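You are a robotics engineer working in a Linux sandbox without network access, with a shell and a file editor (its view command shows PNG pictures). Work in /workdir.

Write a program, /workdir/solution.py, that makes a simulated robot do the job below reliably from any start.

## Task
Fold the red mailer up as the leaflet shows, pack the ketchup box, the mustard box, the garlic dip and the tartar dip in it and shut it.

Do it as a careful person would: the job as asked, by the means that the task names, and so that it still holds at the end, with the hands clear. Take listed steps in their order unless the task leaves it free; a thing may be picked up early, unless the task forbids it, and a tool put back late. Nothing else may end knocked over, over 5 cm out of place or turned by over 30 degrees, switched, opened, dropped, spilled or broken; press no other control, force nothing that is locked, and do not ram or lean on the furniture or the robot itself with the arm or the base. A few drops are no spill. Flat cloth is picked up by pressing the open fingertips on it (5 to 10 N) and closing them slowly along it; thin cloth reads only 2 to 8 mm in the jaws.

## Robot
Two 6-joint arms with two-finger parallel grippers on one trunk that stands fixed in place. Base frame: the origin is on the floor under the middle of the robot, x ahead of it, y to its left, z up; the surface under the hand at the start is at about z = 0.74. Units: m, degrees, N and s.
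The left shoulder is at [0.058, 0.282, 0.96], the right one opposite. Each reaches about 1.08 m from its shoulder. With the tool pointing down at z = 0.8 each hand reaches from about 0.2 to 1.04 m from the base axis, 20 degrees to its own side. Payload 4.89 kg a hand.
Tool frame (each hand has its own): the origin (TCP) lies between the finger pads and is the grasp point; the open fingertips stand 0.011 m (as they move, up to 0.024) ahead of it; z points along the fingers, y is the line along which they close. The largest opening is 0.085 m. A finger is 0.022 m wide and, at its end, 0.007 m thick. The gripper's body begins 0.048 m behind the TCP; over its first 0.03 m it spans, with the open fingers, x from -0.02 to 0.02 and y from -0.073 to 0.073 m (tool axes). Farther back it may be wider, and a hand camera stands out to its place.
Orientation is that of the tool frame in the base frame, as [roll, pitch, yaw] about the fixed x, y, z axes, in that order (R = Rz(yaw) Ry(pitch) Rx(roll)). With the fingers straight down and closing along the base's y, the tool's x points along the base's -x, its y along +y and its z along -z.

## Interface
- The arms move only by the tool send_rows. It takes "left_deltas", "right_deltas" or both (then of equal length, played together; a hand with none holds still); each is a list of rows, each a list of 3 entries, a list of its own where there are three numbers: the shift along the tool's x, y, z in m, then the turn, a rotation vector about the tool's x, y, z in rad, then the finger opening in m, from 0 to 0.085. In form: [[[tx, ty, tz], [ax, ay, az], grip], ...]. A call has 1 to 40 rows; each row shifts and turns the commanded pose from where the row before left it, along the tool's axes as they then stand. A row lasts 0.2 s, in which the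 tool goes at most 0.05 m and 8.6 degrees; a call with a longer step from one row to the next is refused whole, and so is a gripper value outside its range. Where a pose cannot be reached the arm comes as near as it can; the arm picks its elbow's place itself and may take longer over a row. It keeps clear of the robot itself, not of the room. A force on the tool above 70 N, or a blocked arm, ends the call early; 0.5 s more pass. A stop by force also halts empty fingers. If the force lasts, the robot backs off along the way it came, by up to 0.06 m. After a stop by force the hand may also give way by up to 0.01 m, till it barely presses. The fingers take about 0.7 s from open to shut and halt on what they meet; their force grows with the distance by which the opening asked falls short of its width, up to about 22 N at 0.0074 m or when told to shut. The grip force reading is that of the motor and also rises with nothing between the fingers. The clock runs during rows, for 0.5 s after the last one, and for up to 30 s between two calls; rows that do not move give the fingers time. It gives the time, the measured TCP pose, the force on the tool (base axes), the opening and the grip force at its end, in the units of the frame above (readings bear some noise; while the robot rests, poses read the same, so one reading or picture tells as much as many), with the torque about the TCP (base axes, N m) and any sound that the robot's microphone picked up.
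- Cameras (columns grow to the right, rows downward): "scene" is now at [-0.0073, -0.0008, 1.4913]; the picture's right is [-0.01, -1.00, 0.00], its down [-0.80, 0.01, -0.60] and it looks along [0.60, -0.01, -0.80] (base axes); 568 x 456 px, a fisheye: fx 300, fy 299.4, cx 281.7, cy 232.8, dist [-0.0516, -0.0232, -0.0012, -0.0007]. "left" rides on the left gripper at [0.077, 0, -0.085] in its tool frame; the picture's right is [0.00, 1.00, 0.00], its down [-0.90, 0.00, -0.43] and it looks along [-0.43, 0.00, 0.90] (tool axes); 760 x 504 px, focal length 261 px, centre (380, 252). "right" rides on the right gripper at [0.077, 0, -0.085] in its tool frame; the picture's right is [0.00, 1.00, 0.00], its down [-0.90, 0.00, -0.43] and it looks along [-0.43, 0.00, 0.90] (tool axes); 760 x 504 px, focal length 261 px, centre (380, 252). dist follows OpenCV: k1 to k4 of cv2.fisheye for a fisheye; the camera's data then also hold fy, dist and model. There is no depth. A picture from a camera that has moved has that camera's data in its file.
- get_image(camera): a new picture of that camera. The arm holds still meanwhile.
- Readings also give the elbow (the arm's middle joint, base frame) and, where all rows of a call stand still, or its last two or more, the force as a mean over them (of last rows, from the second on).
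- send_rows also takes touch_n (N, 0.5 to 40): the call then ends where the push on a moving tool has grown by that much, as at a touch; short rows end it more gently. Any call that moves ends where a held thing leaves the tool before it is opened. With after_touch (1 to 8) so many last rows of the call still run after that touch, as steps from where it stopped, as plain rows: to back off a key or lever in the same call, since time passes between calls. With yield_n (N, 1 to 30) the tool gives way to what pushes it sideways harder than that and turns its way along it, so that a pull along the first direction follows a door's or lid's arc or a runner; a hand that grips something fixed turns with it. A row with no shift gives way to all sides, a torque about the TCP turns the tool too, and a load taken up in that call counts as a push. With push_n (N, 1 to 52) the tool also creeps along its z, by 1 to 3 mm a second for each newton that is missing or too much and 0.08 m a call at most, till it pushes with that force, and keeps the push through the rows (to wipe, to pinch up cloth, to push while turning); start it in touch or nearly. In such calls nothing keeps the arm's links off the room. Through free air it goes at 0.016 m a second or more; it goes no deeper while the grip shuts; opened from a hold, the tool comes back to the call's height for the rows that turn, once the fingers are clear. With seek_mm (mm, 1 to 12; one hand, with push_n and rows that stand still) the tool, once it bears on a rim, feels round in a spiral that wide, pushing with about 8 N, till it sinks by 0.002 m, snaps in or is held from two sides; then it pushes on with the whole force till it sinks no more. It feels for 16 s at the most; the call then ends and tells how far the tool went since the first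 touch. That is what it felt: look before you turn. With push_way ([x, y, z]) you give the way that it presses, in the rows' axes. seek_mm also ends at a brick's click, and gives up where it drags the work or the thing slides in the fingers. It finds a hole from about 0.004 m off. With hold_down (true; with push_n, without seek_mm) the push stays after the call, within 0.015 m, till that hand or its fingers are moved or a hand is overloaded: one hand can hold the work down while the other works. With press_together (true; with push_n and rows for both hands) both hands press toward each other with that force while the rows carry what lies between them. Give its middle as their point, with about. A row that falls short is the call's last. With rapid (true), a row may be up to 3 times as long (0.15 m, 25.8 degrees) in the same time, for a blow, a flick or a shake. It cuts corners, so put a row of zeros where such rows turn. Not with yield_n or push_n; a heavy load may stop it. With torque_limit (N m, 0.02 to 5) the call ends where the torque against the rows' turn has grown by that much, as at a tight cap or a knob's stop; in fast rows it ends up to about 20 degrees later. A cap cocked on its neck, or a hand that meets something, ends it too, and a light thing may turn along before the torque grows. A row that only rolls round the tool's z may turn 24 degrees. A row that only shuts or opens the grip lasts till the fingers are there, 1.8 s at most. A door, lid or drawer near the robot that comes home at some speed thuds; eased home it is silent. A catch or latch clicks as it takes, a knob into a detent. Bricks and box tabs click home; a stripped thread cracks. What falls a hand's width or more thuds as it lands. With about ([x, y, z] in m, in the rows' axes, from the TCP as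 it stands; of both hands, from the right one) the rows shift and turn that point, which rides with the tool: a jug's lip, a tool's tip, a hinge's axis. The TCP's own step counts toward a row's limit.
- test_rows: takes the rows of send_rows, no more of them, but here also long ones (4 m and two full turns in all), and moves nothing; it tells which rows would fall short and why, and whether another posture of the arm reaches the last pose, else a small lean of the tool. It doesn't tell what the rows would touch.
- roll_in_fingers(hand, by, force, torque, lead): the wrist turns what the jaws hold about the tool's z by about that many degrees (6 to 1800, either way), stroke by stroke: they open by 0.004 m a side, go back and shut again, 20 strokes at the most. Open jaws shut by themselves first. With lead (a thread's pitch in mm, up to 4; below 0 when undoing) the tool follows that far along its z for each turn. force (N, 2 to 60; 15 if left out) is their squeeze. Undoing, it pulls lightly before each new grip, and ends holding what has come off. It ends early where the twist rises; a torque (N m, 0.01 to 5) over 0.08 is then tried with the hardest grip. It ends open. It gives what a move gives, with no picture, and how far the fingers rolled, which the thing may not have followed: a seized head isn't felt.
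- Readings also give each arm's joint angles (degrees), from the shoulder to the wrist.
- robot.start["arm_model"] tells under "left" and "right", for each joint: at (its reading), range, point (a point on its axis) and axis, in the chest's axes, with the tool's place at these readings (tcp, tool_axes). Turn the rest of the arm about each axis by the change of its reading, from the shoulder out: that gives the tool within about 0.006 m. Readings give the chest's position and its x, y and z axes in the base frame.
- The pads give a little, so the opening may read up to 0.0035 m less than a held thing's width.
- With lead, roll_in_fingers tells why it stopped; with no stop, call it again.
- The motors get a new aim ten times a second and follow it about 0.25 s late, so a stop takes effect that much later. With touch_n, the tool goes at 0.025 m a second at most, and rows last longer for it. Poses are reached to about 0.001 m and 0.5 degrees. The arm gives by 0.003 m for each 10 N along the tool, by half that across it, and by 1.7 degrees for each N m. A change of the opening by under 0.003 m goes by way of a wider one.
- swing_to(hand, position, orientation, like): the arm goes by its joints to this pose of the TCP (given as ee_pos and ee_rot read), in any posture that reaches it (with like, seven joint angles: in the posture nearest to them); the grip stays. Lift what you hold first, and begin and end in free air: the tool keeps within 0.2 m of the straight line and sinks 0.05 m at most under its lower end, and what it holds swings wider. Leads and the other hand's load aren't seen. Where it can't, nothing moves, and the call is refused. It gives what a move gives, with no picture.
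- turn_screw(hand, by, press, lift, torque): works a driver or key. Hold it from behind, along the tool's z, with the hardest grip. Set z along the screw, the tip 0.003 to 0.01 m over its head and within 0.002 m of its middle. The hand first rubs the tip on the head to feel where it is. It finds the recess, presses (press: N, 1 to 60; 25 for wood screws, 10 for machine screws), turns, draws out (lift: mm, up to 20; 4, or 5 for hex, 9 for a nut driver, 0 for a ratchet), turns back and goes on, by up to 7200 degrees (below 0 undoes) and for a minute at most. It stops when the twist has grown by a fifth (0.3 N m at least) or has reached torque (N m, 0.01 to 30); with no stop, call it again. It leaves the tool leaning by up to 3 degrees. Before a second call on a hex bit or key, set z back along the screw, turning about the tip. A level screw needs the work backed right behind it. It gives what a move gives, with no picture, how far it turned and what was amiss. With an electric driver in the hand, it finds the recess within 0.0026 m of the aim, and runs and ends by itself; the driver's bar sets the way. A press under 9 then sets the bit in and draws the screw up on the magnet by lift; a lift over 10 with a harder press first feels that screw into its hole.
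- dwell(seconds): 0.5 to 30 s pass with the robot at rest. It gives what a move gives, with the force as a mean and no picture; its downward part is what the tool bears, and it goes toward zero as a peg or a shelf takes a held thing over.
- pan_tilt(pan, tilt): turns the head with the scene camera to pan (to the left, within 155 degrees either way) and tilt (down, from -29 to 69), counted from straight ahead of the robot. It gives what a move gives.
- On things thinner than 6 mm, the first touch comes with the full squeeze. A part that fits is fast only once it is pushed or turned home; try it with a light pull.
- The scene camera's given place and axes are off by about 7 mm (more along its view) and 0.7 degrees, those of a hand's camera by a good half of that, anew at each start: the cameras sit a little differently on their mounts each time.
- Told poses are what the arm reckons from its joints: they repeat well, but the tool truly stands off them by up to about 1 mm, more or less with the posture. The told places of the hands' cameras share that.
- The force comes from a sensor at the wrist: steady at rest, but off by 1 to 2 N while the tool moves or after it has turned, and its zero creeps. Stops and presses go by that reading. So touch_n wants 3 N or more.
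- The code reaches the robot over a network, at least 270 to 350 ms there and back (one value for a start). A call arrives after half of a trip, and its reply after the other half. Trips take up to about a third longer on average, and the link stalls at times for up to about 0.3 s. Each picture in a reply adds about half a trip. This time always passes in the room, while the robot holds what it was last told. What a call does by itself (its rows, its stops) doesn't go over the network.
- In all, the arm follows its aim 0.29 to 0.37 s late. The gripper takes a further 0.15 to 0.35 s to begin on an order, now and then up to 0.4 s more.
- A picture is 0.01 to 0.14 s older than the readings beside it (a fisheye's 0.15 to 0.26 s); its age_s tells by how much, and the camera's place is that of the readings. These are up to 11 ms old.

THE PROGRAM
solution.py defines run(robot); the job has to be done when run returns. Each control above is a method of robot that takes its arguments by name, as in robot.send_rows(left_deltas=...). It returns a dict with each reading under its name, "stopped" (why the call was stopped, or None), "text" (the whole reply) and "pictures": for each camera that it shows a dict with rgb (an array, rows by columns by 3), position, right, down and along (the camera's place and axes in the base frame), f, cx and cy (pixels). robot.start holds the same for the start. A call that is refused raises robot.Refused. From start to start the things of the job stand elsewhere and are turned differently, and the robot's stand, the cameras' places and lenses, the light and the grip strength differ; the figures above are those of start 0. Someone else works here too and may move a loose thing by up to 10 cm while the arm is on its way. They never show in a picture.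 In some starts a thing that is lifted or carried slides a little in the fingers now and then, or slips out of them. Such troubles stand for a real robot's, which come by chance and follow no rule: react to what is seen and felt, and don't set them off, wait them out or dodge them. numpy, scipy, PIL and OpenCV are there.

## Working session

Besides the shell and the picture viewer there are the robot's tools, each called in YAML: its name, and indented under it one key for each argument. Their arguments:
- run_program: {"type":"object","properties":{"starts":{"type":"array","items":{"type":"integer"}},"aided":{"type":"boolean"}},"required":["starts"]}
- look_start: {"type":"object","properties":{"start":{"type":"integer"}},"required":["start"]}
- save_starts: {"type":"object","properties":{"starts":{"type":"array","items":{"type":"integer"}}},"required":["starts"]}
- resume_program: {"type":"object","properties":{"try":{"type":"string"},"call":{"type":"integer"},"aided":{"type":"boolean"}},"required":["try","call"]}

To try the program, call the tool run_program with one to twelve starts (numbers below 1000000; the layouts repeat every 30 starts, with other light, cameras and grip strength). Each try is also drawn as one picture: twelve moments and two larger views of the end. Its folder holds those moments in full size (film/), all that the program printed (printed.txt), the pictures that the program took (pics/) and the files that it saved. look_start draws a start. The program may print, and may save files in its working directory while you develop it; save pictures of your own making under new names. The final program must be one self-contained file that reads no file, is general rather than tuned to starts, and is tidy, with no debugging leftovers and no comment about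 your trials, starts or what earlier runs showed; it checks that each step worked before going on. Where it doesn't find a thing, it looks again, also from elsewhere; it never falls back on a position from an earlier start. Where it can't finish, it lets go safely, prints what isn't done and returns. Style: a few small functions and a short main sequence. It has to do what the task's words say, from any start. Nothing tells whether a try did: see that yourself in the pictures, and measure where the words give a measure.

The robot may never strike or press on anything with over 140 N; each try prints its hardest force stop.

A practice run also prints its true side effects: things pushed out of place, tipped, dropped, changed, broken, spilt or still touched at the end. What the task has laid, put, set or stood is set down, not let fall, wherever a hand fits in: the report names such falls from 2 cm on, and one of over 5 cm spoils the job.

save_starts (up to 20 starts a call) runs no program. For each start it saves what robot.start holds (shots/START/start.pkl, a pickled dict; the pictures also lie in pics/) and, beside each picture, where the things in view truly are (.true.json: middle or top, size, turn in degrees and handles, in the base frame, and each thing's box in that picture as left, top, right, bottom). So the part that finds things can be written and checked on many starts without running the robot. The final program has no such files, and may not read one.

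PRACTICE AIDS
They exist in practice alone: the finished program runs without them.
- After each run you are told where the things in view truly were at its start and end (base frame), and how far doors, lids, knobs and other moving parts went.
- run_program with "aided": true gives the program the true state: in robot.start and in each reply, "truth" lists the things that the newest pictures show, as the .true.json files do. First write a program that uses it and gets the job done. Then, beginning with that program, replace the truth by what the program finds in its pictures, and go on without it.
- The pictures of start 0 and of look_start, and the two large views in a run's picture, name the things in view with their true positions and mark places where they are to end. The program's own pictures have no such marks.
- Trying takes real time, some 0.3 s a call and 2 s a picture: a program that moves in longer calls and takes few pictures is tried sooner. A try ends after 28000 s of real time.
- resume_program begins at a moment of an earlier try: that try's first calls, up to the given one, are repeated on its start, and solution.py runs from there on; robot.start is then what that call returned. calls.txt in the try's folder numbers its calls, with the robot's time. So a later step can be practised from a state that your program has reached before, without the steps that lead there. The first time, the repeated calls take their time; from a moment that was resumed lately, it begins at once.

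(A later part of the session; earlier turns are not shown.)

View /workdir/pics/a.png

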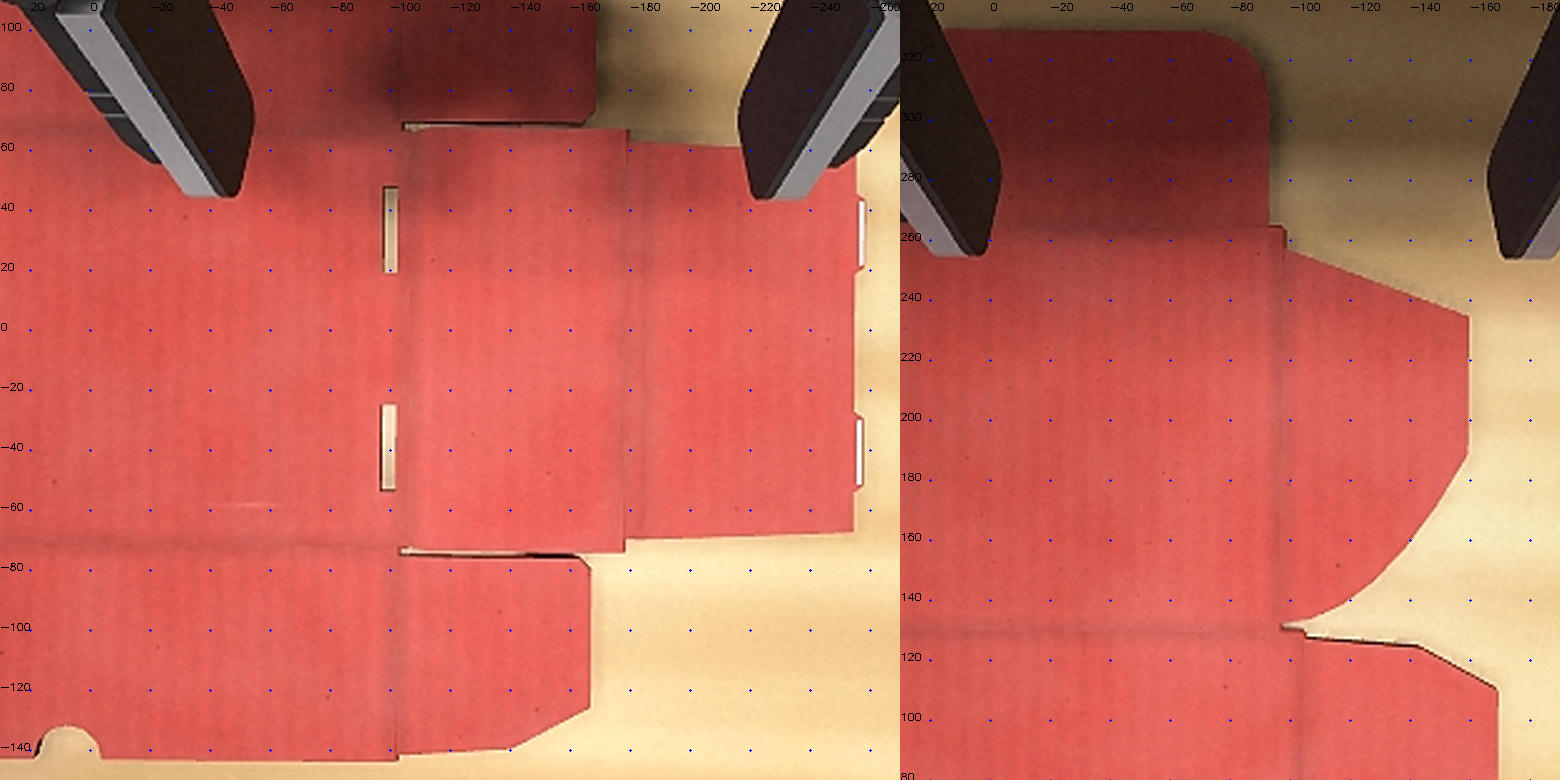

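```bash
mkdir -p /workdir/dev; cd /workdir; cat > dev/lib.py <<'E'
import numpy as np
from scipy.spatial.transform import Rotation as Rot
MM=1e-3
def unit(v):
    v=np.array(v,float); return v/np.linalg.norm(v)
def tip_reach(w):
    """mm from TCP to finger tips, opening w mm"""
    return np.sqrt(57.5**2-(w/2-5.7)**2)-33.0
def axes(z,x):
    z=unit(z); x=np.array(x,float); x=unit(x-z*(x@z))
    return np.array([x,np.cross(z,x),z]).T
def sd(a): return np.sin(np.radians(a))
def cd(a): return np.cos(np.radians(a))
def rot(ax,deg): return Rot.from_rotvec(unit(ax)*np.radians(deg)).as_matrix()
class P:
    """tip midpoint (mm, mailer frame), R, opening mm"""
    def __init__(s,p,R,w=0): s.p=np.array(p,float); s.R=R; s.w=w
    def __add__(s,d): return P(s.p+np.array(d,float),s.R,s.w)
    def grip(s,w): return P(s.p,s.R,w)
class Rig:
    def __init__(s,robot):
        s.robot=robot; s.last=robot.start; s.o=np.array([0,0,0.74]); s.F=np.eye(3); s.cmd={}; s.n=0
        for h in ('left','right'): s.sync(h, s.last[h+'_width']/MM if s.last[h+'_grasp_force']<10 else 0)
    def sync(s,h,w=None):
        s.cmd[h]=(np.array(s.last[h+'_ee_pos']),Rot.from_euler('xyz',s.last[h+'_ee_rot'],degrees=True).as_matrix(),s.cmd[h][2] if w is None else float(np.clip(w,0,85)))
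    def frame(s,x,y,deg): s.o=np.array([x,y,s.o[2]]); s.F=rot([0,0,1],deg)
    def base(s,q):
        R=s.F@q.R
        return (s.o+s.F@q.p*MM-R[:,2]*tip_reach(q.w)*MM,R,q.w)
    def local(s,c):
        return P(s.F.T@((c[0]-s.o)/MM+c[1][:,2]*tip_reach(c[2])),s.F.T@c[1],c[2])
    def at(s,h): return s.local(s.cmd[h])
    def meas(s,h): return s.local((np.array(s.last[h+'_ee_pos']),Rot.from_euler('xyz',s.last[h+'_ee_rot'],degrees=True).as_matrix(),s.last[h+'_width']/MM))
    def force(s,h): return s.F.T@np.array(s.last.get(h+'_mean force',s.last[h+'_contact_force']))
    def move(s,left=None,right=None,v=150,w=40,tag='',**kw):
        paths={h:([q] if isinstance(q,P) else list(q)) for h,q in (('left',left),('right',right)) if q is not None}
        N=max(map(len,paths.values())); rows={h:[] for h in paths}
        for h in paths: s.sync(h) if s.resync else None
        cur=dict(s.cmd)
        for i in range(N):
            goal={h:s.base(q[min(i,len(q)-1)]) for h,q in paths.items()}
            rv={h:Rot.from_matrix(cur[h][1].T@goal[h][1]).as_rotvec() for h in paths}
            n=max(1,*[int(np.ceil(max(np.linalg.norm(goal[h][0]-cur[h][0])/(v*MM*0.2),np.degrees(np.linalg.norm(rv[h]))/(w*0.2),abs(goal[h][2]-cur[h][2])/20)-1e-6)) for h in paths])
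            for h in paths:
                p,R,g=cur[h]
                for k in range(n):
                    Rk=R@Rot.from_rotvec(rv[h]*k/n).as_matrix()
                    rows[h].append([(Rk.T@(goal[h][0]-p)/n).tolist(),(rv[h]/n).tolist(),float(np.clip(g+(goal[h][2]-g)*(k+1)/n,0,85))*MM])
                cur[h]=goal[h]
        M=len(next(iter(rows.values())))
        for a in range(0,M,40):
            s.last=s.robot.send_rows(**{h+'_deltas':r[a:a+40] for h,r in rows.items()},**kw); s.n+=1
            if s.last['stopped']: break
        s.cmd=cur
        s.log(tag,paths)
        if s.last['stopped'] or kw:
            for h in paths: s.sync(h)
        return s.last['stopped']
    resync=False
    def log(s,tag,hs=('left','right')):
        t=f"#{s.n} {s.last['time_s']:.0f}s {tag}"
        for h in hs:
            m=s.meas(h); t+=f" |{h[0]} {np.round(m.p,1).tolist()} e{np.round(m.p-s.at(h).p,1).tolist()} w{m.w:.1f} F{np.round(s.force(h),1).tolist()}"
        extra=[l for l in s.last['text'].split('\n') if not l.startswith(('time_s','left_','right_','chest','head','left joints','right joints'))]
        print(t,s.last['stopped'] or '',extra or '')
    def press(s,h,n,**kw):
        s.last=s.robot.send_rows(**{h+'_deltas':[[[0,0,0],[0,0,0],s.cmd[h][2]*MM]]*5},push_n=n,**kw); s.n+=1
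        s.log('press',[h]); s.sync(h)
    def swing(s,h,q,**kw):
        p,R,w=s.base(q)
        s.last=s.robot.swing_to(hand=h,position=p.tolist(),orientation=Rot.from_matrix(R).as_euler('xyz',degrees=True).tolist(),**kw); s.n+=1
        s.cmd[h]=(p,R,s.cmd[h][2]); s.log('swing',[h]); print('    joints',s.last[h+'_joint angles'])
    def head(s,pan,tilt): s.last=s.robot.pan_tilt(pan=pan,tilt=tilt); s.n+=1
    def dwell(s,t): s.last=s.robot.dwell(seconds=t); s.n+=1; s.log('dwell')
    def pic(s,c):
        r=s.robot.get_image(camera=c); s.n+=1; s.seen=r
        return r['pictures'][c]
    def truth(s,cam=None):
        if cam: s.pic(cam)
        T={t['name'].replace('red mailer ',''):t for t in (s.seen if cam else s.last).get('truth',[])}
        print('   T',T.get('red mailer',{}).get('centre'),T.get('red mailer',{}).get('yaw'),T.get('red mailer',{}).get('tilt'),' '.join(f"{''.join(x[0] for x in k.split()).upper()}={t['now']:.0f}" for k,t in sorted(T.items()) if 'now' in t))
        return T
E
cat > dev/e1.py <<'E'
def run(robot):
    g=Rig(robot); g.frame(0.3813,0.1864,0)
    g.head(15,60); g.truth('scene')
    RL=axes([0,-0.3,-1],[0,1,0]); RR=axes([0,0,-1],[-1,0,0])
    RL=axes([0,-0.3,-1],[-1,0,0])
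    g.move(left=P([30,70,60],RL),right=P([-100,-300,200],RR))
    g.move(left=P([30,70,15],RL))
    g.move(left=P([30,70,-5],RL),touch_n=5,v=15,tag='touch')
    g.press('left',15,hold_down=True)
    RR=axes([sd(20),0,-cd(20)],[0,-1,0])
    g.move(right=[P([-160,-60,100],RR),P([-160,-60,15],RR)])
    g.move(right=P([-160,-60,-5],RR),touch_n=4,v=10,tag='touch')
    q=g.at('right')+[0,0,1]
    g.move(right=q)
    g.move(right=q+[25,0,0],touch_n=4,v=10,tag='edge')
    g.truth('right')
    q=g.at('right')
    r=-66.5-q.p[0]
    def arc(a,r): return P([-66.5-r*cd(a),-60,q.p[2]+r*sd(a)],RR)
    for a in (5,10,20,30):
        g.move(right=arc(a,r-a/20),v=30); g.truth()
        g.truth('scene')
    g.truth('right')
E
cat > mk.sh <<'E'
#!/bin/bash
cd /workdir; cat dev/lib.py "$@" > solution.py; python3 -m py_compile solution.py; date
E
chmod +x mk.sh; ./mk.sh dev/e1.py
```

```text
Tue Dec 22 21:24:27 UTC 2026
```

run_program:
  starts: [2]
  aided: true

```text
start 2: the program ran to its end; ended at 31 s after 20 calls; force stops 0; side effects: sampler is still touched; picture: runs/004_start2/film.png
truly, at the start (base frame, m): red mailer middle [0.381, 0.187, 0.741], turned -90.0 degrees; ketchup box middle [0.465, -0.179, 0.758], turned 32.0 degrees; red mailer inside top [0.385, 0.186, 0.743], turned -90.0 degrees; mustard box middle [0.502, -0.257, 0.758], turned 32.0 degrees; garlic dip middle [0.35, -0.249, 0.758], turned -58.0 degrees; tartar dip middle [0.394, -0.32, 0.758], turned -58.0 degrees; mailer leaflet middle [0.718, -0.28, 0.873], turned -87.0 degrees; red mailer lid middle [0.582, 0.186, 0.741], turned to 0.0 degrees (shut 90.0, open 0.0); red mailer tuck flap middle [0.678, 0.186, 0.741], turned to -0.0 degrees (shut 90.0, open 0.0); red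 mailer right lid wing middle [0.583, 0.063, 0.741], turned to 0.0 degrees (shut 90.0, open 0.0); red mailer back wall middle [0.482, 0.186, 0.741], turned to -0.0 degrees (shut 90.0, open 0.0); red mailer left lid wing middle [0.583, 0.309, 0.741], turned to 0.0 degrees (shut 90.0, open 0.0); red mailer right back ear middle [0.481, 0.051, 0.741], turned to 0.0 degrees (shut 90.0, open 0.0); red mailer left back ear middle [0.481, 0.321, 0.741], turned to 0.0 degrees (shut 90.0, open 0.0); sampler tray middle [0.431, -0.248, 0.748], turned -58.0 degrees; teal t-shirt middle [0.411, -0.619, 0.784], its own corners (two of the hem, then the upper outer ends) [[0.423, -0.688, 0.741], [0.419, -0.478, 0.749], [0.472, -0.565, 0.741], [0.462, -0.604, 0.741]], the middle of its top edge [0.484, -0.549, 0.741], 14% lying open
truly, at the end (base frame, m): red mailer middle [0.381, 0.186, 0.741], turned -90.0 degrees; ketchup box middle [0.465, -0.179, 0.758], turned 32.0 degrees; red mailer inside top [0.385, 0.186, 0.743], turned -90.0 degrees; mustard box middle [0.502, -0.257, 0.758], turned 32.0 degrees; garlic dip middle [0.35, -0.249, 0.758], turned -58.0 degrees; tartar dip middle [0.394, -0.32, 0.758], turned -58.0 degrees; red mailer left outer wall middle [0.382, 0.329, 0.741], turned to 0.0 degrees (shut 90.0, open 0.0); red mailer left back ear middle [0.481, 0.321, 0.741], turned to 0.0 degrees (shut 90.0, open 0.0); red mailer front wall middle [0.281, 0.186, 0.742], turned to 0.0 degrees (shut 90.0, open 0.0); red mailer back wall middle [0.483, 0.186, 0.741], turned to 0.0 degrees (shut 90.0, open 0.0); red mailer right front ear middle [0.281, 0.051, 0.742], turned to -0.0 degrees (shut 90.0, open 0.0); red mailer left wall top middle [0.382, 0.367, 0.742],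 turned to -0.0 degrees (shut 90.0, open 0.0); red mailer left front ear middle [0.282, 0.321, 0.742], turned to 0.0 degrees (shut 90.0, open 0.0); red mailer left inner wall middle [0.382, 0.404, 0.742], turned to -0.0 degrees (shut 90.0, open 0.0); red mailer right outer wall middle [0.381, 0.043, 0.742], turned to 0.0 degrees (shut 90.0, open 0.0); red mailer left lid wing middle [0.583, 0.309, 0.741], turned to 0.0 degrees (shut 90.0, open 0.0)
truly, parts that move: red mailer lid turns from 90 (shut) to 0 (open) degrees: 0 at the start, 0 to 0 on the way, -0 at the end; red mailer tuck flap turns from 90 (shut) to 0 (open) degrees: -0 at the start, -0 to -0 on the way, -0 at the end; red mailer right lid wing turns from 90 (shut) to 0 (open) degrees: 0 at the start, 0 to 0 on the way, 0 at the end; red mailer back wall turns from 90 (shut) to 0 (open) degrees: -0 at the start, -0 to -0 on the way, 0 at the end; red mailer left lid wing turns from 90 (shut) to 0 (open) degrees: 0 at the start, 0 to 0 on the way, 0 at the end; red mailer right back ear turns from 90 (shut) to 0 (open) degrees: 0 at the start, 0 to 0 on the way, 0 at the end; red mailer left back ear turns from 90 (shut) to 0 (open) degrees: 0 at the start, 0 to 0 on the way, 0 at the end; red mailer left outer wall turns from 90 (shut) to 0 (open) degrees: 0 at the start, 0 to 0 on the way, 0 at the end
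LLW=0 L=0 RBE=0 RLW=0 TF=-0
#3 6s  |l [29.2, 69.6, 60.2] e[-0.8, -0.4, 0.2] w0.0 F[-1.2, -0.1, 0.4] |r [-100.2, -300.7, 199.5] e[-0.2, -0.7, -0.5] w0.0 F[-1.3, 0.4, 0.1]  
#4 7s  |l [29.4, 70.4, 15.5] e[-0.6, 0.4, 0.5] w0.0 F[-0.2, -0.2, -0.1]  
#5 9s touch |l [29.9, 70.3, 3.9] e[-0.1, 0.3, 8.9] w0.0 F[-0.4, -0.1, 2.0] stopped in row 6 (left hand): the force on the tool changed by as much as was asked; the commanded pose now lies on the row's line, as far along as the tool got ["stopped in row 6 (left hand): the force on the tool changed by as much as was asked; the commanded pose now lies on the row's line, as far along as the tool got"]
#6 11s press |l [30.2, 70.2, 3.0] e[0.3, -0.2, -0.9] w0.0 F[-0.8, 3.0, 12.3]  
#7 15s  |r [-160.6, -61.5, 18.3] e[-0.6, -1.5, 3.3] w0.0 F[-5.1, -1.2, 4.2]  ["right hand out of reach, approached as far as the arm can: row 15 (row 15: the arm would meet the robot's body; short by 0.005 m and 0.0 degrees)"]
#8 18s touch |r [-160.8, -61.5, 17.8] e[-0.8, -1.5, 22.8] w0.0 F[-0.1, -0.2, 0.5]  
#9 19s  |r [-160.9, -61.4, 18.8] e[-0.1, 0.1, 0.0] w0.0 F[0.1, -0.3, 0.1]  
#10 23s edge |r [-135.2, -61.2, 18.7] e[0.6, 0.3, -0.1] w0.0 F[-0.5, 0.1, -0.9]  
   T [0.381, 0.186, 0.741] -90.0 0 BW=0 FW=0 LBE=0 LFE=0 LIW=-0 LLW=0 LOW=0 LWT=-0 RFE=-0 ROW=0
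#12 24s  |r [-134.9, -60.0, 24.0] e[-0.2, 0.0, -0.7] w0.0 F[-0.5, 0.3, -2.0]  
   T [0.381, 0.186, 0.741] -90.0 0 BW=0 FW=0 LBE=0 LFE=0 LIW=-0 LLW=0 LOW=0 LWT=-0 RFE=-0 ROW=0
   T [0.381, 0.186, 0.741] -90.0 0 BW=0 FW=0 LBE=0 LFE=0 LIW=-0 LLW=0 LOW=0 LWT=-0 L=-0 RFE=-0 ROW=0
#14 26s  |r [-134.0, -60.1, 30.2] e[-0.3, -0.1, -0.3] w0.0 F[-0.3, 0.7, -0.8]  
   T [0.381, 0.186, 0.741] -90.0 0 BW=0 FW=0 LBE=0 LFE=0 LIW=-0 LLW=0 LOW=0 LWT=-0 L=-0 RFE=-0 ROW=0
   T [0.381, 0.186, 0.741] -90.0 0 BW=0 FW=0 LBE=0 LFE=0 LIW=-0 LLW=0 LOW=0 LWT=-0 L=-0 RFE=-0 ROW=0
#16 28s  |r [-129.9, -59.8, 41.2] e[0.2, 0.2, -0.7] w0.0 F[0.4, 0.8, -0.4]  
   T [0.381, 0.186, 0.741] -90.0 0 BW=0 FW=0 LBE=0 LFE=0 LIW=-0 LLW=0 LOW=0 LWT=-0 L=-0 RFE=-0 ROW=0
   T [0.381, 0.186, 0.741] -90.0 0 BW=0 FW=0 LBE=0 LFE=0 LIW=-0 LLW=0 LOW=0 LWT=-0 L=-0 RFE=-0 ROW=0
#18 30s  |r [-124.9, -59.9, 52.3] e[-0.2, 0.1, -0.0] w0.0 F[-0.5, 0.9, -1.2]  
   T [0.381, 0.186, 0.741] -90.0 0 BW=0 FW=0 LBE=0 LFE=0 LIW=-0 LLW=0 LOW=0 LWT=-0 L=-0 RFE=-0 ROW=0
   T [0.381, 0.186, 0.741] -90.0 0 BW=0 FW=0 LBE=0 LFE=0 LIW=-0 LLW=0 LOW=0 LWT=-0 RFE=-0 ROW=0
   T [0.381, 0.186, 0.741] -90.0 0 BW=0 FW=0 LBE=0 LFE=0 LIW=-0 LLW=0 LOW=0 LWT=-0 RFE=-0 ROW=0
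```

View /workdir/runs/004_start2/film.png

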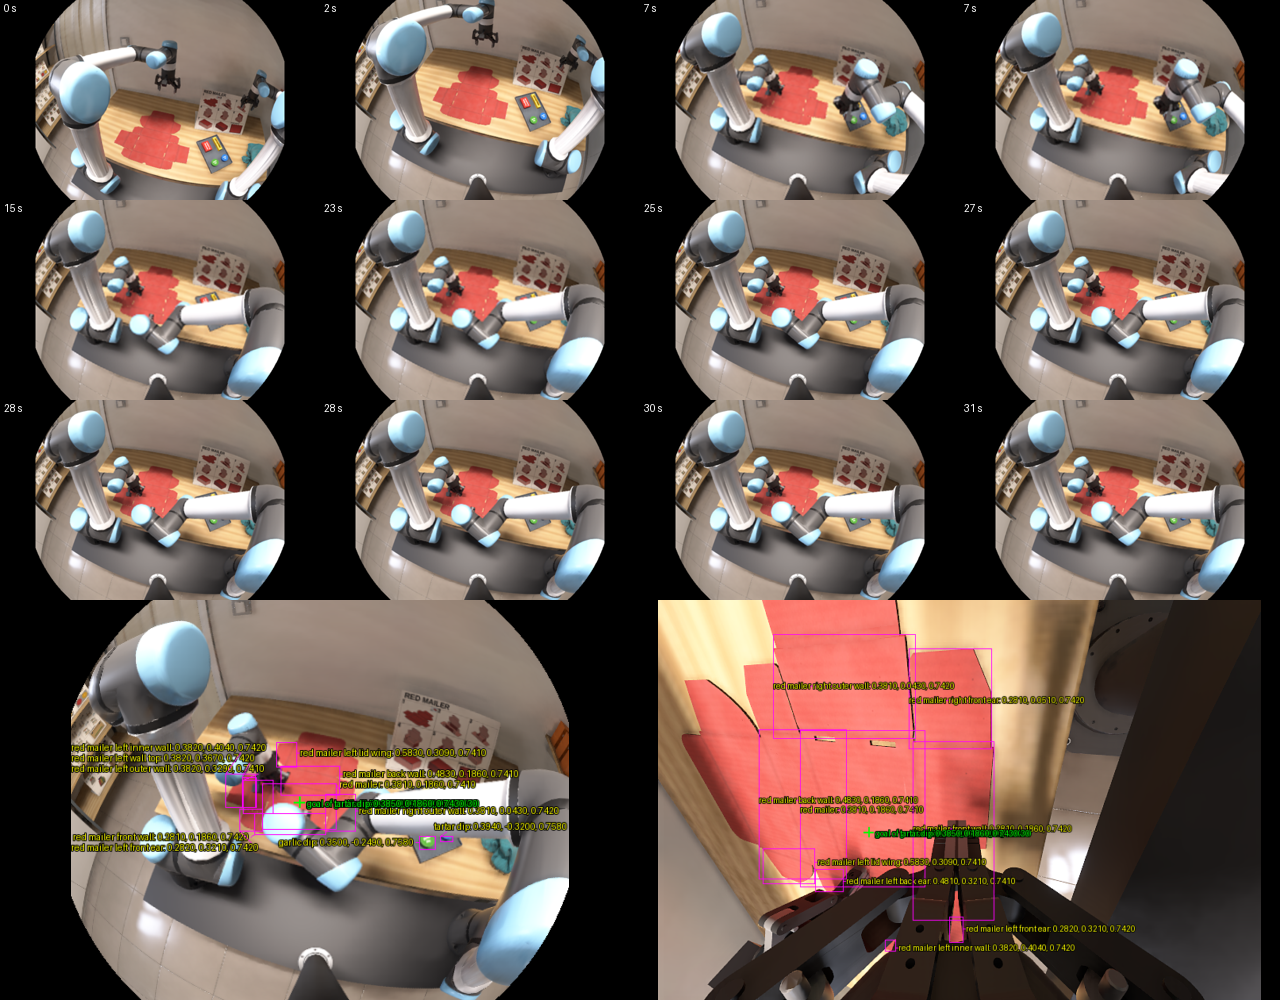

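```bash
cd /workdir; python3 - <<'E'
s=open('dev/lib.py').read()
s=s.replace("MM=1e-3\n","MM=1e-3\nimport builtins\ndef print(*a):\n    with open('log.txt','a') as f: builtins.print(*a,file=f)\n")
s=s.replace("""print(t,s.last['stopped'] or '',extra or '')""","""print(t.replace(', ',','),*[e[:28] if 'as was asked' in e else e[:170] for e in extra],s.tdiff())
    told={}
    def tdiff(s,r=None):
        out=[]
        for t in (r or s.last).get('truth',[]):
            k=t['name'].replace('red mailer ','')
            if 'now' in t: k=''.join(x[0] for x in k.split()).upper(); v=round(t['now'])
            elif k=='red mailer': k='M'; v=tuple([round(c*1000) for c in t['centre']]+[round(t['yaw']),round(t['tilt'])])
            else: continue
            if s.told.get(k,0)!=v: out.append(f'{k}={v}'.replace(' ',''))
            s.told[k]=v
        return ' '.join(sorted(out))
    def true_frame(s,r=None):
        T={t['name'].replace('red mailer ',''):t for t in (r or s.last)['truth']}
        m=T['red mailer']; s.frame(*m['centre'][:2],m['yaw']+90)
        if 'tuck flap' in T and T['tuck flap']['centre'][2]<0.745:
            d=np.array(T['tuck flap']['handles'][0])-m['centre']; s.frame(*m['centre'][:2],np.degrees(np.arctan2(d[1],d[0])))""")
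i=s.index("    def truth(s,cam")
s=s[:i]
s=s.replace("s.seen=r\n","s.seen=r; print(f'#{s.n} pic',c,s.tdiff(r))\n")
open('dev/lib.py','w').write(s)
E
cat > lg.sh <<'E'
#!/bin/bash
cd /workdir; d=$(ls -d runs/* | sort -V | tail -1); echo $d $(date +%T); tail -n ${1:-200} $d/log.txt | cut -c1-260; tail -5 $d/printed.txt
E
chmod +x lg.sh
cat > dev/e1.py <<'E'
def run(robot):
    g=Rig(robot)
    g.head(15,60); g.pic('scene'); g.true_frame(g.seen)
    RR=axes([0,0,-1],[-1,0,0])
    RL=axes([0,-0.4,-1],[-1,0,0])
    g.move(left=P([40,70,60],RL),right=P([-100,-300,200],RR))
    g.move(left=P([40,70,15],RL))
    g.move(left=P([40,70,-5],RL),touch_n=5,v=15,tag='touch')
    g.press('left',15,hold_down=True)
    RR=axes([sd(20),0,-cd(20)],[0,-1,0])
    g.move(right=[P([-152,-60,100],RR),P([-152,-60,10],RR)])
    g.move(right=P([-152,-60,-5],RR),touch_n=4,v=10,tag='touch')
    q=g.at('right')+[0,0,0.5]
    g.move(right=q)
    g.move(right=q+[25,0,0],touch_n=4,v=10,tag='edge')
    g.pic('right')
    q=g.at('right')
    r=-66.5-q.p[0]
    def arc(a,r): return P([-66.5-r*cd(a),-60,q.p[2]+r*sd(a)],RR)
    for a in (3,6,10,20,30):
        g.move(right=arc(a,r-1-a/8),v=30)
    g.pic('left')
    for top in (45,70,90,110,130):
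        g.move(right=[arc(a,60) for a in range(30,top+1,5)],v=80,tag=f'to {top}')
        g.move(right=[arc(a,60) for a in range(top,9,-10)],v=80,tag='back')
    g.dwell(5); g.dwell(10)
E
./mk.sh dev/e1.py
```

```text
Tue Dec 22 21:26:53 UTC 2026
```

run_program:
  starts: [9]
  aided: true

```text
start 9: the program ran to its end; ended at 76 s after 29 calls; force stops 0; side effects: sampler is still touched; picture: runs/005_start9/film.png
truly, at the start (base frame, m): red mailer middle [0.483, 0.184, 0.741], turned -85.0 degrees; ketchup box middle [0.513, -0.283, 0.758], turned 139.0 degrees; red mailer inside top [0.487, 0.184, 0.743], turned -85.0 degrees; mustard box middle [0.576, -0.226, 0.758], turned 139.0 degrees; garlic dip middle [0.613, -0.373, 0.758], turned 49.0 degrees; tartar dip middle [0.668, -0.31, 0.758], turned 49.0 degrees; red mailer back wall middle [0.584, 0.192, 0.741], turned to -0.0 degrees (shut 90.0, open 0.0); red mailer right back ear middle [0.594, 0.058, 0.741], turned to 0.0 degrees (shut 90.0, open 0.0); red mailer right outer wall middle [0.495, 0.041, 0.741], turned to 0.0 degrees (shut 90.0, open 0.0); red mailer right wall top middle [0.498, 0.003, 0.741], turned to 0.0 degrees (shut 90.0, open 0.0); red mailer lid middle [0.683, 0.201, 0.741], turned to 0.0 degrees (shut 90.0, open 0.0); red mailer right lid wing middle [0.694, 0.078, 0.741], turned to 0.0 degrees (shut 90.0, open 0.0); red mailer right inner wall middle [0.501, -0.034, 0.741], turned to 0.0 degrees (shut 90.0, open 0.0); red mailer front wall middle [0.383, 0.175, 0.741], turned to 0.0 degrees (shut 90.0, open 0.0); red mailer right front ear middle [0.395, 0.041, 0.741], turned to -0.0 degrees (shut 90.0, open 0.0); red mailer left back ear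 middle [0.571, 0.327, 0.741], turned to 0.0 degrees (shut 90.0, open 0.0)
truly, at the end (base frame, m): red mailer middle [0.484, 0.182, 0.741], turned -85.0 degrees; red mailer inside top [0.488, 0.182, 0.743], turned -85.0 degrees; tartar dip middle [0.668, -0.31, 0.758], turned 49.0 degrees; red mailer front wall middle [0.383, 0.174, 0.742], turned to -0.0 degrees (shut 90.0, open 0.0); red mailer left outer wall middle [0.472, 0.325, 0.742], turned to 0.0 degrees (shut 90.0, open 0.0); red mailer left back ear middle [0.572, 0.325, 0.742], turned to 0.0 degrees (shut 90.0, open 0.0); red mailer right front ear middle [0.396, 0.039, 0.742], turned to -0.0 degrees (shut 90.0, open 0.0); red mailer back wall middle [0.584, 0.191, 0.741], turned to 0.0 degrees (shut 90.0, open 0.0); red mailer left wall top middle [0.468, 0.362, 0.742], turned to -0.0 degrees (shut 90.0, open 0.0); red mailer left inner wall middle [0.465, 0.4, 0.742], turned to -0.0 degrees (shut 90.0, open 0.0); red mailer left front ear middle [0.373, 0.308, 0.741], turned to 0.0 degrees (shut 90.0, open 0.0); red mailer right outer wall middle [0.496, 0.04, 0.742], turned to 0.0 degrees (shut 90.0, open 0.0); red mailer left lid wing middle [0.674, 0.322, 0.741], turned to 0.0 degrees (shut 90.0, open 0.0); red mailer lid middle [0.683, 0.199, 0.742], turned to -0.0 degrees (shut 90.0, open 0.0); red mailer right wall top middle [0.499, 0.002, 0.742], turned to -0.0 degrees (shut 90.0, open 0.0); red mailer right inner wall middle [0.502, -0.035, 0.742], turned to -0.0 degrees (shut 90.0, open 0.0)
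truly, parts that move: red mailer back wall turns from 90 (shut) to 0 (open) degrees: -0 at the start, -0 to -0 on the way, 0 at the end; red mailer right back ear turns from 90 (shut) to 0 (open) degrees: 0 at the start, 0 to 0 on the way, 0 at the end; red mailer right outer wall turns from 90 (shut) to 0 (open) degrees: 0 at the start, 0 to 0 on the way, 0 at the end; red mailer right wall top turns from 90 (shut) to 0 (open) degrees: 0 at the start, 0 to 0 on the way, -0 at the end; red mailer lid turns from 90 (shut) to 0 (open) degrees: 0 at the start, 0 to 0 on the way, -0 at the end; red mailer right lid wing turns from 90 (shut) to 0 (open) degrees: 0 at the start, 0 to 0 on the way, 0 at the end; red mailer right inner wall turns from 90 (shut) to 0 (open) degrees: 0 at the start, 0 to 0 on the way, -0 at the end; red mailer front wall turns from 90 (shut) to 0 (open) degrees: 0 at the start, 0 to 0 on the way, -0 at the end
```

```bash
/workdir/lg.sh
```

```text
runs/005_start9 21:29:44
#2 pic scene M=(483,184,741,-85,0)
#3 5s  |l [40.3,69.4,59.8] e[0.3,-0.6,-0.2] w0.0 F[-0.2,1.0,0.3] |r [-101.0,-300.0,199.5] e[-1.0,0.0,-0.5] w0.0 F[0.2,-0.3,0.5] 
#4 6s  |l [40.6,69.2,15.3] e[0.6,-0.8,0.3] w0.0 F[-1.0,0.5,0.6] 
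#5 8s touch |l [40.6,70.4,4.1] e[0.6,0.4,9.1] w0.0 F[-0.3,0.0,0.1] stopped in row 6 (left hand) 
#6 10s press |l [41.0,69.4,3.1] e[0.4,-1.1,-1.0] w0.0 F[-1.1,5.4,11.8] M=(483,183,741,-85,0)
#7 14s  |r [-153.1,-60.7,8.7] e[-1.1,-0.7,-1.3] w0.0 F[-2.2,-1.1,2.4] 
#8 16s touch |r [-152.7,-60.6,0.6] e[-0.7,-0.6,5.6] w0.0 F[0.2,-0.4,0.0] stopped in row 7 (right hand M=(483,182,741,-85,0)
#9 17s  |r [-152.7,-60.6,0.6] e[0.0,0.0,-0.5] w0.0 F[-0.0,-0.3,0.1] 
#10 20s edge |r [-138.2,-61.3,1.2] e[-10.5,-0.8,0.1] w0.0 F[0.3,0.2,-0.1] stopped in row 9 (right hand 
#11 pic right 
#12 22s  |r [-136.7,-59.9,4.5] e[0.1,0.1,-0.4] w0.0 F[-0.2,0.4,-0.4] 
#13 23s  |r [-136.2,-59.8,8.9] e[-0.1,0.2,0.4] w0.0 F[-0.1,0.2,-0.4] 
#14 24s  |r [-135.2,-59.7,12.8] e[-0.3,0.3,-0.5] w0.0 F[-0.2,0.1,-0.7] 
#15 26s  |r [-130.7,-59.7,24.4] e[-0.1,0.3,-0.1] w0.0 F[0.1,-0.1,-0.8] 
#16 27s  |r [-124.7,-59.7,33.9] e[-0.2,0.3,-0.8] w0.0 F[0.0,0.5,-0.5] 
#17 pic left 
#18 29s to 45 |r [-109.4,-59.4,43.2] e[-0.4,0.6,-0.4] w0.0 F[-0.5,0.7,-0.3] 
#19 31s back |r [-124.7,-59.7,16.7] e[-0.3,0.3,-0.0] w0.0 F[0.6,0.1,0.1] 
#20 34s to 70 |r [-87.6,-59.5,57.6] e[-0.6,0.5,0.0] w0.0 F[-0.4,0.1,-0.8] M=(484,182,741,-85,0)
#21 36s back |r [-126.2,-60.1,11.2] e[-0.6,-0.1,-0.4] w0.0 F[0.6,0.3,-0.4] 
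#22 40s to 90 |r [-66.7,-59.5,60.3] e[-0.2,0.5,-0.9] w0.0 F[-0.2,0.4,0.0] 
#23 43s back |r [-126.4,-60.1,10.9] e[-0.8,-0.1,-0.7] w0.0 F[0.1,0.1,0.0] 
#24 48s to 110 |r [-46.2,-59.2,56.8] e[-0.2,0.8,-0.8] w0.0 F[-0.5,-0.3,-0.4] 
#25 51s back |r [-126.6,-60.2,11.0] e[-1.0,-0.2,-0.6] w0.0 F[0.5,0.2,0.1] 
#26 56s to 130 |r [-28.6,-59.9,46.8] e[-0.7,0.1,-0.4] w0.0 F[-0.4,0.2,-0.2] 
#27 60s back |r [-126.9,-59.8,11.2] e[-1.3,0.2,-0.4] w0.0 F[0.0,0.2,0.1] 
#28 65s dwell |l [41.2,68.4,2.9] e[0.2,-0.9,-0.2] w0.0 F[-0.3,2.4,15.7] |r [-126.7,-59.7,10.9] e[-1.1,0.3,-0.7] w0.0 F[0.2,0.2,-0.2] 
#29 76s dwell |l [41.2,68.3,2.9] e[0.2,-1.0,-0.2] w0.0 F[-0.2,2.1,15.8] |r [-126.7,-59.7,10.9] e[-1.1,0.3,-0.7] w0.0 F[0.3,0.1,-0.3] 
```

```bash
cd /workdir; cat > dev/e2.py <<'E'
def now(g,name):
    for t in g.last['truth']:
        if t['name']=='red mailer '+name: return t['now']
def run(robot):
    g=Rig(robot); g.n=7; g.frame(0.4835,0.1825,4.8)
    g.pic('scene')
    RR=axes([0,0,-1],[0,-1,0])
    g.move(right=P([-150,-60,6],RR))
    g.move(right=P([-150,-60,-5],RR),touch_n=4,v=8,tag='touch')
    q=g.at('right')+[0,0,0.3]
    for u in (-145,-143.5,-142.5,-141.5,-140.5,-139.5):
        q=P([u,-60,q.p[2]],RR); g.move(right=q,v=15)
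        if g.force('right')[0]<-4: break
    r=-66.5-q.p[0]-7
    def arc(a,r): return P([-66.5-7-r*cd(a),-60,q.p[2]+r*sd(a)],RR)
    for a in (3,6,10,20,30):
        g.move(right=arc(a,r),v=30)
    if now(g,'front wall')<10: return
    g.pic('right')
    def arc(a,r): return P([-66.5-9-r*cd(a),-60,r*sd(a)],RR)
    g.move(right=arc(30,55),v=30)
    for top in (30,45,70,90,110):
        g.move(right=[arc(a,55) for a in range(30,top+1,5)],v=80,tag=f'to {top}')
        g.move(right=[arc(a,55+(top-a)/3) for a in range(top,9,-10)]+[arc(5,80)],v=80,tag='back')
        if now(g,'front wall')<5: break
        g.move(right=arc(5,67),v=20)
    g.dwell(5)
E
./mk.sh dev/e2.py
```

```text
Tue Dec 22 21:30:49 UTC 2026
```

resume_program:
  try: "runs/005_start9"
  call: 7
  aided: true

```text
start 9: the program ran to its end; ended at 32 s after 14 calls; force stops 0; side effects: sampler is still touched; picture: runs/006_start9/film.png
truly, at the start (base frame, m): red mailer middle [0.483, 0.184, 0.741], turned -85.0 degrees; ketchup box middle [0.513, -0.283, 0.758], turned 139.0 degrees; red mailer inside top [0.487, 0.184, 0.743], turned -85.0 degrees; mustard box middle [0.576, -0.226, 0.758], turned 139.0 degrees; garlic dip middle [0.613, -0.373, 0.758], turned 49.0 degrees; tartar dip middle [0.668, -0.31, 0.758], turned 49.0 degrees; red mailer back wall middle [0.584, 0.192, 0.741], turned to -0.0 degrees (shut 90.0, open 0.0); red mailer right back ear middle [0.594, 0.058, 0.741], turned to 0.0 degrees (shut 90.0, open 0.0); red mailer right outer wall middle [0.495, 0.041, 0.741], turned to 0.0 degrees (shut 90.0, open 0.0); red mailer right wall top middle [0.498, 0.003, 0.741], turned to 0.0 degrees (shut 90.0, open 0.0); red mailer lid middle [0.683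, 0.201, 0.741], turned to 0.0 degrees (shut 90.0, open 0.0); red mailer right lid wing middle [0.694, 0.078, 0.741], turned to 0.0 degrees (shut 90.0, open 0.0); red mailer right inner wall middle [0.501, -0.034, 0.741], turned to 0.0 degrees (shut 90.0, open 0.0); red mailer front wall middle [0.383, 0.175, 0.741], turned to 0.0 degrees (shut 90.0, open 0.0); red mailer right front ear middle [0.395, 0.041, 0.741], turned to -0.0 degrees (shut 90.0, open 0.0); red mailer left back ear middle [0.571, 0.327, 0.741], turned to 0.0 degrees (shut 90.0, open 0.0)
truly, at the end (base frame, m): red mailer middle [0.484, 0.182, 0.741], turned -85.0 degrees; ketchup box middle [0.513, -0.283, 0.758], turned 139.0 degrees; red mailer inside top [0.488, 0.182, 0.743], turned -85.0 degrees; mustard box middle [0.576, -0.226, 0.758], turned 139.0 degrees; garlic dip middle [0.613, -0.373, 0.758], turned 49.0 degrees; tartar dip middle [0.668, -0.31, 0.758], turned 49.0 degrees; red mailer left outer wall middle [0.471, 0.325, 0.741], turned to 0.0 degrees (shut 90.0, open 0.0); red mailer left back ear middle [0.571, 0.326, 0.742], turned to 0.0 degrees (shut 90.0, open 0.0); red mailer front wall middle [0.384, 0.173, 0.742], turned to 0.8 degrees (shut 90.0, open 0.0); red mailer right front ear middle [0.397, 0.039, 0.742], turned to -0.0 degrees (shut 90.0, open 0.0); red mailer back wall middle [0.585, 0.191, 0.741], turned to 0.0 degrees (shut 90.0, open 0.0); red mailer left wall top middle [0.468, 0.362, 0.742], turned to -0.0 degrees (shut 90.0, open 0.0); red mailer left inner wall middle [0.465, 0.399, 0.742], turned to -0.0 degrees (shut 90.0, open 0.0); red mailer left front ear middle [0.373, 0.308, 0.742], turned to 0.0 degrees (shut 90.0, open 0.0); red mailer right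 outer wall middle [0.497, 0.04, 0.742], turned to 0.0 degrees (shut 90.0, open 0.0); red mailer left lid wing middle [0.674, 0.323, 0.742], turned to 0.0 degrees (shut 90.0, open 0.0)
truly, parts that move: red mailer back wall turns from 90 (shut) to 0 (open) degrees: -0 at the start, -0 to -0 on the way, 0 at the end; red mailer right back ear turns from 90 (shut) to 0 (open) degrees: 0 at the start, 0 to 0 on the way, 0 at the end; red mailer right outer wall turns from 90 (shut) to 0 (open) degrees: 0 at the start, 0 to 0 on the way, 0 at the end; red mailer right wall top turns from 90 (shut) to 0 (open) degrees: 0 at the start, 0 to 0 on the way, 0 at the end; red mailer lid turns from 90 (shut) to 0 (open) degrees: 0 at the start, 0 to 0 on the way, -0 at the end; red mailer right lid wing turns from 90 (shut) to 0 (open) degrees: 0 at the start, 0 to 0 on the way, 0 at the end; red mailer right inner wall turns from 90 (shut) to 0 (open) degrees: 0 at the start, 0 to 0 on the way, 0 at the end; red mailer front wall turns from 90 (shut) to 0 (open) degrees: 0 at the start, 0 to 1.9 on the way, 0.8 at the end
```

```bash
/workdir/lg.sh
```

```text
runs/006_start9 21:33:03
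#8 pic scene M=(483,183,741,-85,0)
#9 16s  |r [-149.6,-60.0,6.0] e[0.4,0.0,-0.0] w0.0 F[-2.9,-1.3,1.7] M=(483,182,741,-85,0)
#10 18s touch |r [-149.9,-60.0,-0.5] e[0.1,0.0,4.5] w0.0 F[0.4,0.4,0.1] stopped in row 6 (right hand 
#11 20s  |r [-145.1,-59.8,-0.2] e[-0.1,0.2,0.0] w0.0 F[-0.1,0.3,0.2] 
#12 21s  |r [-143.4,-59.5,-0.1] e[0.1,0.5,0.1] w0.0 F[-0.6,-0.0,0.2] 
#13 22s  |r [-142.4,-60.2,-0.7] e[0.1,-0.2,-0.5] w0.0 F[-0.5,0.2,1.0] 
#14 23s  |r [-141.7,-60.2,-0.7] e[-0.2,-0.2,-0.5] w0.0 F[-0.2,-0.4,-0.1] 
#15 24s  |r [-141.1,-60.4,-0.5] e[-0.6,-0.4,-0.3] w0.0 F[-3.3,-1.1,0.6] M=(484,182,741,-85,0)
#16 26s  |r [-140.9,-60.5,-0.5] e[-1.4,-0.5,-0.3] w0.0 F[-4.2,-1.4,0.9] 
#17 27s  |r [-140.5,-60.7,1.9] e[-1.1,-0.7,-1.4] w0.0 F[-3.4,-1.8,-1.0] FW=2
#18 28s  |r [-138.3,-60.0,6.3] e[0.8,0.0,-0.4] w0.0 F[0.5,0.5,-0.1] FW=1
#19 29s  |r [-138.1,-60.4,10.8] e[0.4,-0.4,-0.5] w0.0 F[0.0,0.0,-0.4] 
#20 31s  |r [-135.7,-59.4,22.3] e[-0.2,0.6,-0.1] w0.0 F[0.2,-0.2,-0.3] 
#21 32s  |r [-130.5,-59.8,32.8] e[0.2,0.2,0.0] w0.0 F[0.2,-0.1,-0.2] 
```

```bash
cd /workdir; cat > dev/e2.py <<'E'
def now(g,name):
    for t in g.last['truth']:
        if t['name']=='red mailer '+name: return t['now']
def lift(g,RR,w,off,F):
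    # off: offset of the contact corner from the tip midpoint
    def at(u,z): return P(np.array([u,-60,z])-off,RR,w)
    g.move(right=[at(-142,20),at(-142,6)])
    g.move(right=at(-142,-5),touch_n=4,v=8,tag='touch')
    z=(g.at('right').p+off)[2]+0.2
    for u in np.arange(-136,-126,1.5):
        g.move(right=at(u,z),v=15)
        if g.force('right')[0]<-F: break
    r=-66.5-u
    for a in (3,6,10,20,30):
        g.move(right=at(-66.5-r*cd(a),z+r*sd(a)),v=30)
        if a>5 and now(g,'front wall')<2: return False
    return True
def run(robot):
    g=Rig(robot); g.n=7; g.frame(0.4835,0.1825,4.8)
    g.pic('scene')
    g.press('left',30,hold_down=True)
    RR=axes([0,0,-1],[0,-1,0])
    R2=axes([sd(6),0,-cd(6)],[0,-1,0])
    if not lift(g,RR,0,np.array([6,0,0]),11):
        if not lift(g,R2,60,np.array([-30*cd(6),0,-30*sd(6)]),11): return
        RR=axes([sd(30),0,-cd(30)],[0,-1,0])
        g.pic('right')
        g.move(right=g.at('right')+[-10,0,0]); g.move(right=g.at('right')+[-10,0,60])
        g.move(right=P([-160,-60,80],RR))
        g.move(right=P([-160,-60,4],RR))
        g.move(right=P([-130,-60,4],RR),v=30)
    g.pic('right')
    RR=axes([sd(30),0,-cd(30)],[0,-1,0])
    def arc(a,r): 
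        t=np.clip(70-a,0,50); return P([-66.5-r*cd(a)-7*cd(t),-60,max(r*sd(a)-7*sd(t),7*sd(t))],axes([sd(t),0,-cd(t)],[0,-1,0]))
    g.move(right=arc(30,66),v=30)
    for top in (30,45,70,90,110,130):
        g.move(right=[arc(a,60) for a in range(30,top+1,5)],v=80,tag=f'to {top}')
        g.move(right=[arc(a,60) for a in range(top,9,-10)]+[arc(5,90)],v=80,tag='back')
        if now(g,'front wall')<5: break
        g.move(right=arc(5,62),v=40)
    g.dwell(5);g.dwell(10)
E
./mk.sh dev/e2.py
```

```text
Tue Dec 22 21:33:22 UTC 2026
```

resume_program:
  try: "runs/005_start9"
  call: 7
  aided: true

```text
start 9: the program ran to its end; ended at 51 s after 27 calls; force stops 0; side effects: sampler is still touched; picture: runs/007_start9/film.png
truly, at the start (base frame, m): red mailer middle [0.483, 0.184, 0.741], turned -85.0 degrees; ketchup box middle [0.513, -0.283, 0.758], turned 139.0 degrees; red mailer inside top [0.487, 0.184, 0.743], turned -85.0 degrees; mustard box middle [0.576, -0.226, 0.758], turned 139.0 degrees; garlic dip middle [0.613, -0.373, 0.758], turned 49.0 degrees; tartar dip middle [0.668, -0.31, 0.758], turned 49.0 degrees; red mailer back wall middle [0.584, 0.192, 0.741], turned to -0.0 degrees (shut 90.0, open 0.0); red mailer right back ear middle [0.594, 0.058, 0.741], turned to 0.0 degrees (shut 90.0, open 0.0); red mailer right outer wall middle [0.495, 0.041, 0.741], turned to 0.0 degrees (shut 90.0, open 0.0); red mailer right wall top middle [0.498, 0.003, 0.741], turned to 0.0 degrees (shut 90.0, open 0.0); red mailer lid middle [0.683, 0.201, 0.741], turned to 0.0 degrees (shut 90.0, open 0.0); red mailer right lid wing middle [0.694, 0.078, 0.741], turned to 0.0 degrees (shut 90.0, open 0.0); red mailer right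 inner wall middle [0.501, -0.034, 0.741], turned to 0.0 degrees (shut 90.0, open 0.0); red mailer front wall middle [0.383, 0.175, 0.741], turned to 0.0 degrees (shut 90.0, open 0.0); red mailer right front ear middle [0.395, 0.041, 0.741], turned to -0.0 degrees (shut 90.0, open 0.0); red mailer left back ear middle [0.571, 0.327, 0.741], turned to 0.0 degrees (shut 90.0, open 0.0)
truly, at the end (base frame, m): red mailer middle [0.488, 0.18, 0.741], turned -84.0 degrees; ketchup box middle [0.513, -0.283, 0.758], turned 139.0 degrees; red mailer inside top [0.492, 0.181, 0.743], turned -84.0 degrees; mustard box middle [0.576, -0.226, 0.758], turned 139.0 degrees; tartar dip middle [0.668, -0.31, 0.758], turned 49.0 degrees; red mailer front wall middle [0.388, 0.169, 0.742], turned to 0.1 degrees (shut 90.0, open 0.0); red mailer left outer wall middle [0.472, 0.323, 0.742], turned to 0.0 degrees (shut 90.0, open 0.0); red mailer left back ear middle [0.572, 0.326, 0.742], turned to 0.0 degrees (shut 90.0, open 0.0); red mailer right front ear middle [0.404, 0.035, 0.742], turned to 0.0 degrees (shut 90.0, open 0.0); red mailer back wall middle [0.589, 0.192, 0.741], turned to 0.0 degrees (shut 90.0, open 0.0); red mailer left wall top middle [0.468, 0.36, 0.742], turned to -0.0 degrees (shut 90.0, open 0.0); red mailer right outer wall middle [0.504, 0.038, 0.742], turned to 0.1 degrees (shut 90.0, open 0.0); red mailer left inner wall middle [0.463, 0.397, 0.742], turned to -0.0 degrees (shut 90.0, open 0.0); red mailer left front ear middle [0.374, 0.303, 0.742], turned to 0.0 degrees (shut 90.0, open 0.0); red mailer right wall top middle [0.508, 0.001, 0.742], turned to -0.0 degrees (shut 90.0, open 0.0); red mailer left lid wing middle [0.674, 0.325, 0.742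], turned to 0.0 degrees (shut 90.0, open 0.0)
truly, parts that move: red mailer back wall turns from 90 (shut) to 0 (open) degrees: -0 at the start, -0 to -0 on the way, 0 at the end; red mailer right back ear turns from 90 (shut) to 0 (open) degrees: 0 at the start, 0 to 0 on the way, 0 at the end; red mailer right outer wall turns from 90 (shut) to 0 (open) degrees: 0 at the start, 0 to 0.1 on the way, 0.1 at the end; red mailer right wall top turns from 90 (shut) to 0 (open) degrees: 0 at the start, 0 to 0 on the way, -0 at the end; red mailer lid turns from 90 (shut) to 0 (open) degrees: 0 at the start, 0 to 0 on the way, -0 at the end; red mailer right lid wing turns from 90 (shut) to 0 (open) degrees: 0 at the start, 0 to 0 on the way, 0 at the end; red mailer right inner wall turns from 90 (shut) to 0 (open) degrees: 0 at the start, 0 to 0 on the way, 0 at the end; red mailer front wall turns from 90 (shut) to 0 (open) degrees: 0 at the start, 0 to 7.1 on the way, 0.1 at the end
```

```bash
/workdir/lg.sh
```

```text
runs/007_start9 21:35:24
#8 pic scene M=(483,183,741,-85,0)
#9 17s press |l [40.6,70.5,2.6] e[0.1,-0.1,-0.3] w0.0 F[-5.3,8.8,26.2] M=(483,182,741,-85,0)
#10 19s  |r [-147.3,-59.5,6.2] e[0.7,0.5,0.2] w0.0 F[-2.3,-1.0,1.7] M=(484,182,741,-85,0)
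#11 21s touch |r [-147.2,-59.4,-0.4] e[0.8,0.6,4.6] w0.0 F[-0.2,0.1,0.2] stopped in row 7 (right hand 
#12 23s  |r [-141.7,-60.4,-0.6] e[0.3,-0.4,-0.4] w0.0 F[-0.7,-0.0,1.0] 
#13 24s  |r [-141.1,-60.3,-0.5] e[-0.6,-0.3,-0.3] w0.0 F[-2.7,-0.2,0.5] 
#14 25s  |r [-140.7,-60.4,-0.5] e[-1.7,-0.4,-0.3] w0.0 F[-5.2,-1.3,0.6] 
#15 26s  |r [-139.5,-61.2,-0.5] e[-2.0,-1.2,-0.3] w0.0 F[-7.1,-2.6,0.9] 
#16 28s  |r [-139.0,-61.5,-0.6] e[-3.0,-1.5,-0.4] w0.0 F[-7.9,-2.9,1.7] M=(485,182,741,-85,0)
#17 29s  |r [-137.6,-61.8,-0.6] e[-3.1,-1.8,-0.4] w0.0 F[-9.4,-3.9,2.1] M=(486,181,741,-84,0)
#18 30s  |r [-137.1,-61.9,-0.6] e[-4.1,-1.9,-0.4] w0.0 F[-11.5,-4.9,2.8] 
#19 31s  |r [-136.6,-62.4,0.9] e[-3.6,-2.4,-2.1] w0.0 F[-10.3,-5.2,-0.8] FW=1 M=(487,181,741,-84,0)
#20 32s  |r [-135.8,-62.5,3.9] e[-3.1,-2.5,-2.2] w0.0 F[-9.4,-4.7,-0.8] FW=4
#21 33s  |r [-135.1,-62.3,8.2] e[-3.0,-2.3,-2.1] w0.0 F[-8.2,-4.2,-1.6] FW=7
#22 35s  |r [-128.8,-60.3,20.3] e[0.6,-0.3,-0.2] w0.0 F[0.1,0.1,-0.5] FW=0 M=(488,181,741,-84,0)
#23 37s  |r [-112.1,-60.1,9.0] e[0.1,-0.1,-0.1] w60.1 F[0.7,-0.1,-0.4] 
#24 39s touch |r [-112.1,-60.4,3.2] e[0.0,-0.4,5.1] w60.1 F[0.1,0.4,0.7] stopped in row 6 (right hand 
#25 40s  |r [-106.2,-59.7,3.7] e[0.0,0.3,0.3] w60.1 F[-0.1,0.2,0.5] 
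#26 41s  |r [-104.4,-59.1,3.8] e[0.3,0.9,0.4] w60.1 F[-0.1,0.5,0.0] 
#27 43s  |r [-103.0,-59.9,3.2] e[0.2,0.1,-0.2] w60.1 F[0.2,0.4,0.1] 
#28 44s  |r [-100.9,-59.7,3.7] e[0.7,0.3,0.3] w60.1 F[-0.2,0.4,0.1] 
#29 45s  |r [-100.1,-59.4,3.3] e[0.1,0.6,-0.1] w60.1 F[-0.4,0.5,-0.2] 
#30 46s  |r [-99.7,-59.7,3.3] e[-1.0,0.3,-0.1] w60.7 F[-3.3,0.9,-0.3] 
#31 47s  |r [-98.7,-59.7,3.3] e[-1.5,0.3,-0.1] w61.2 F[-6.3,-1.5,-0.1] 
#32 48s  |r [-99.0,-59.7,5.4] e[-1.9,0.3,-1.1] w60.7 F[-4.3,-1.1,-1.3] FW=2
#33 50s  |r [-98.8,-59.8,8.1] e[-2.0,0.2,-1.7] w61.2 F[-5.7,-1.8,-1.0] FW=4
#34 51s  |r [-96.0,-59.4,13.1] e[0.3,0.6,-0.8] w60.1 F[0.1,0.6,0.1] FW=0 M=(488,180,741,-84,0)
```

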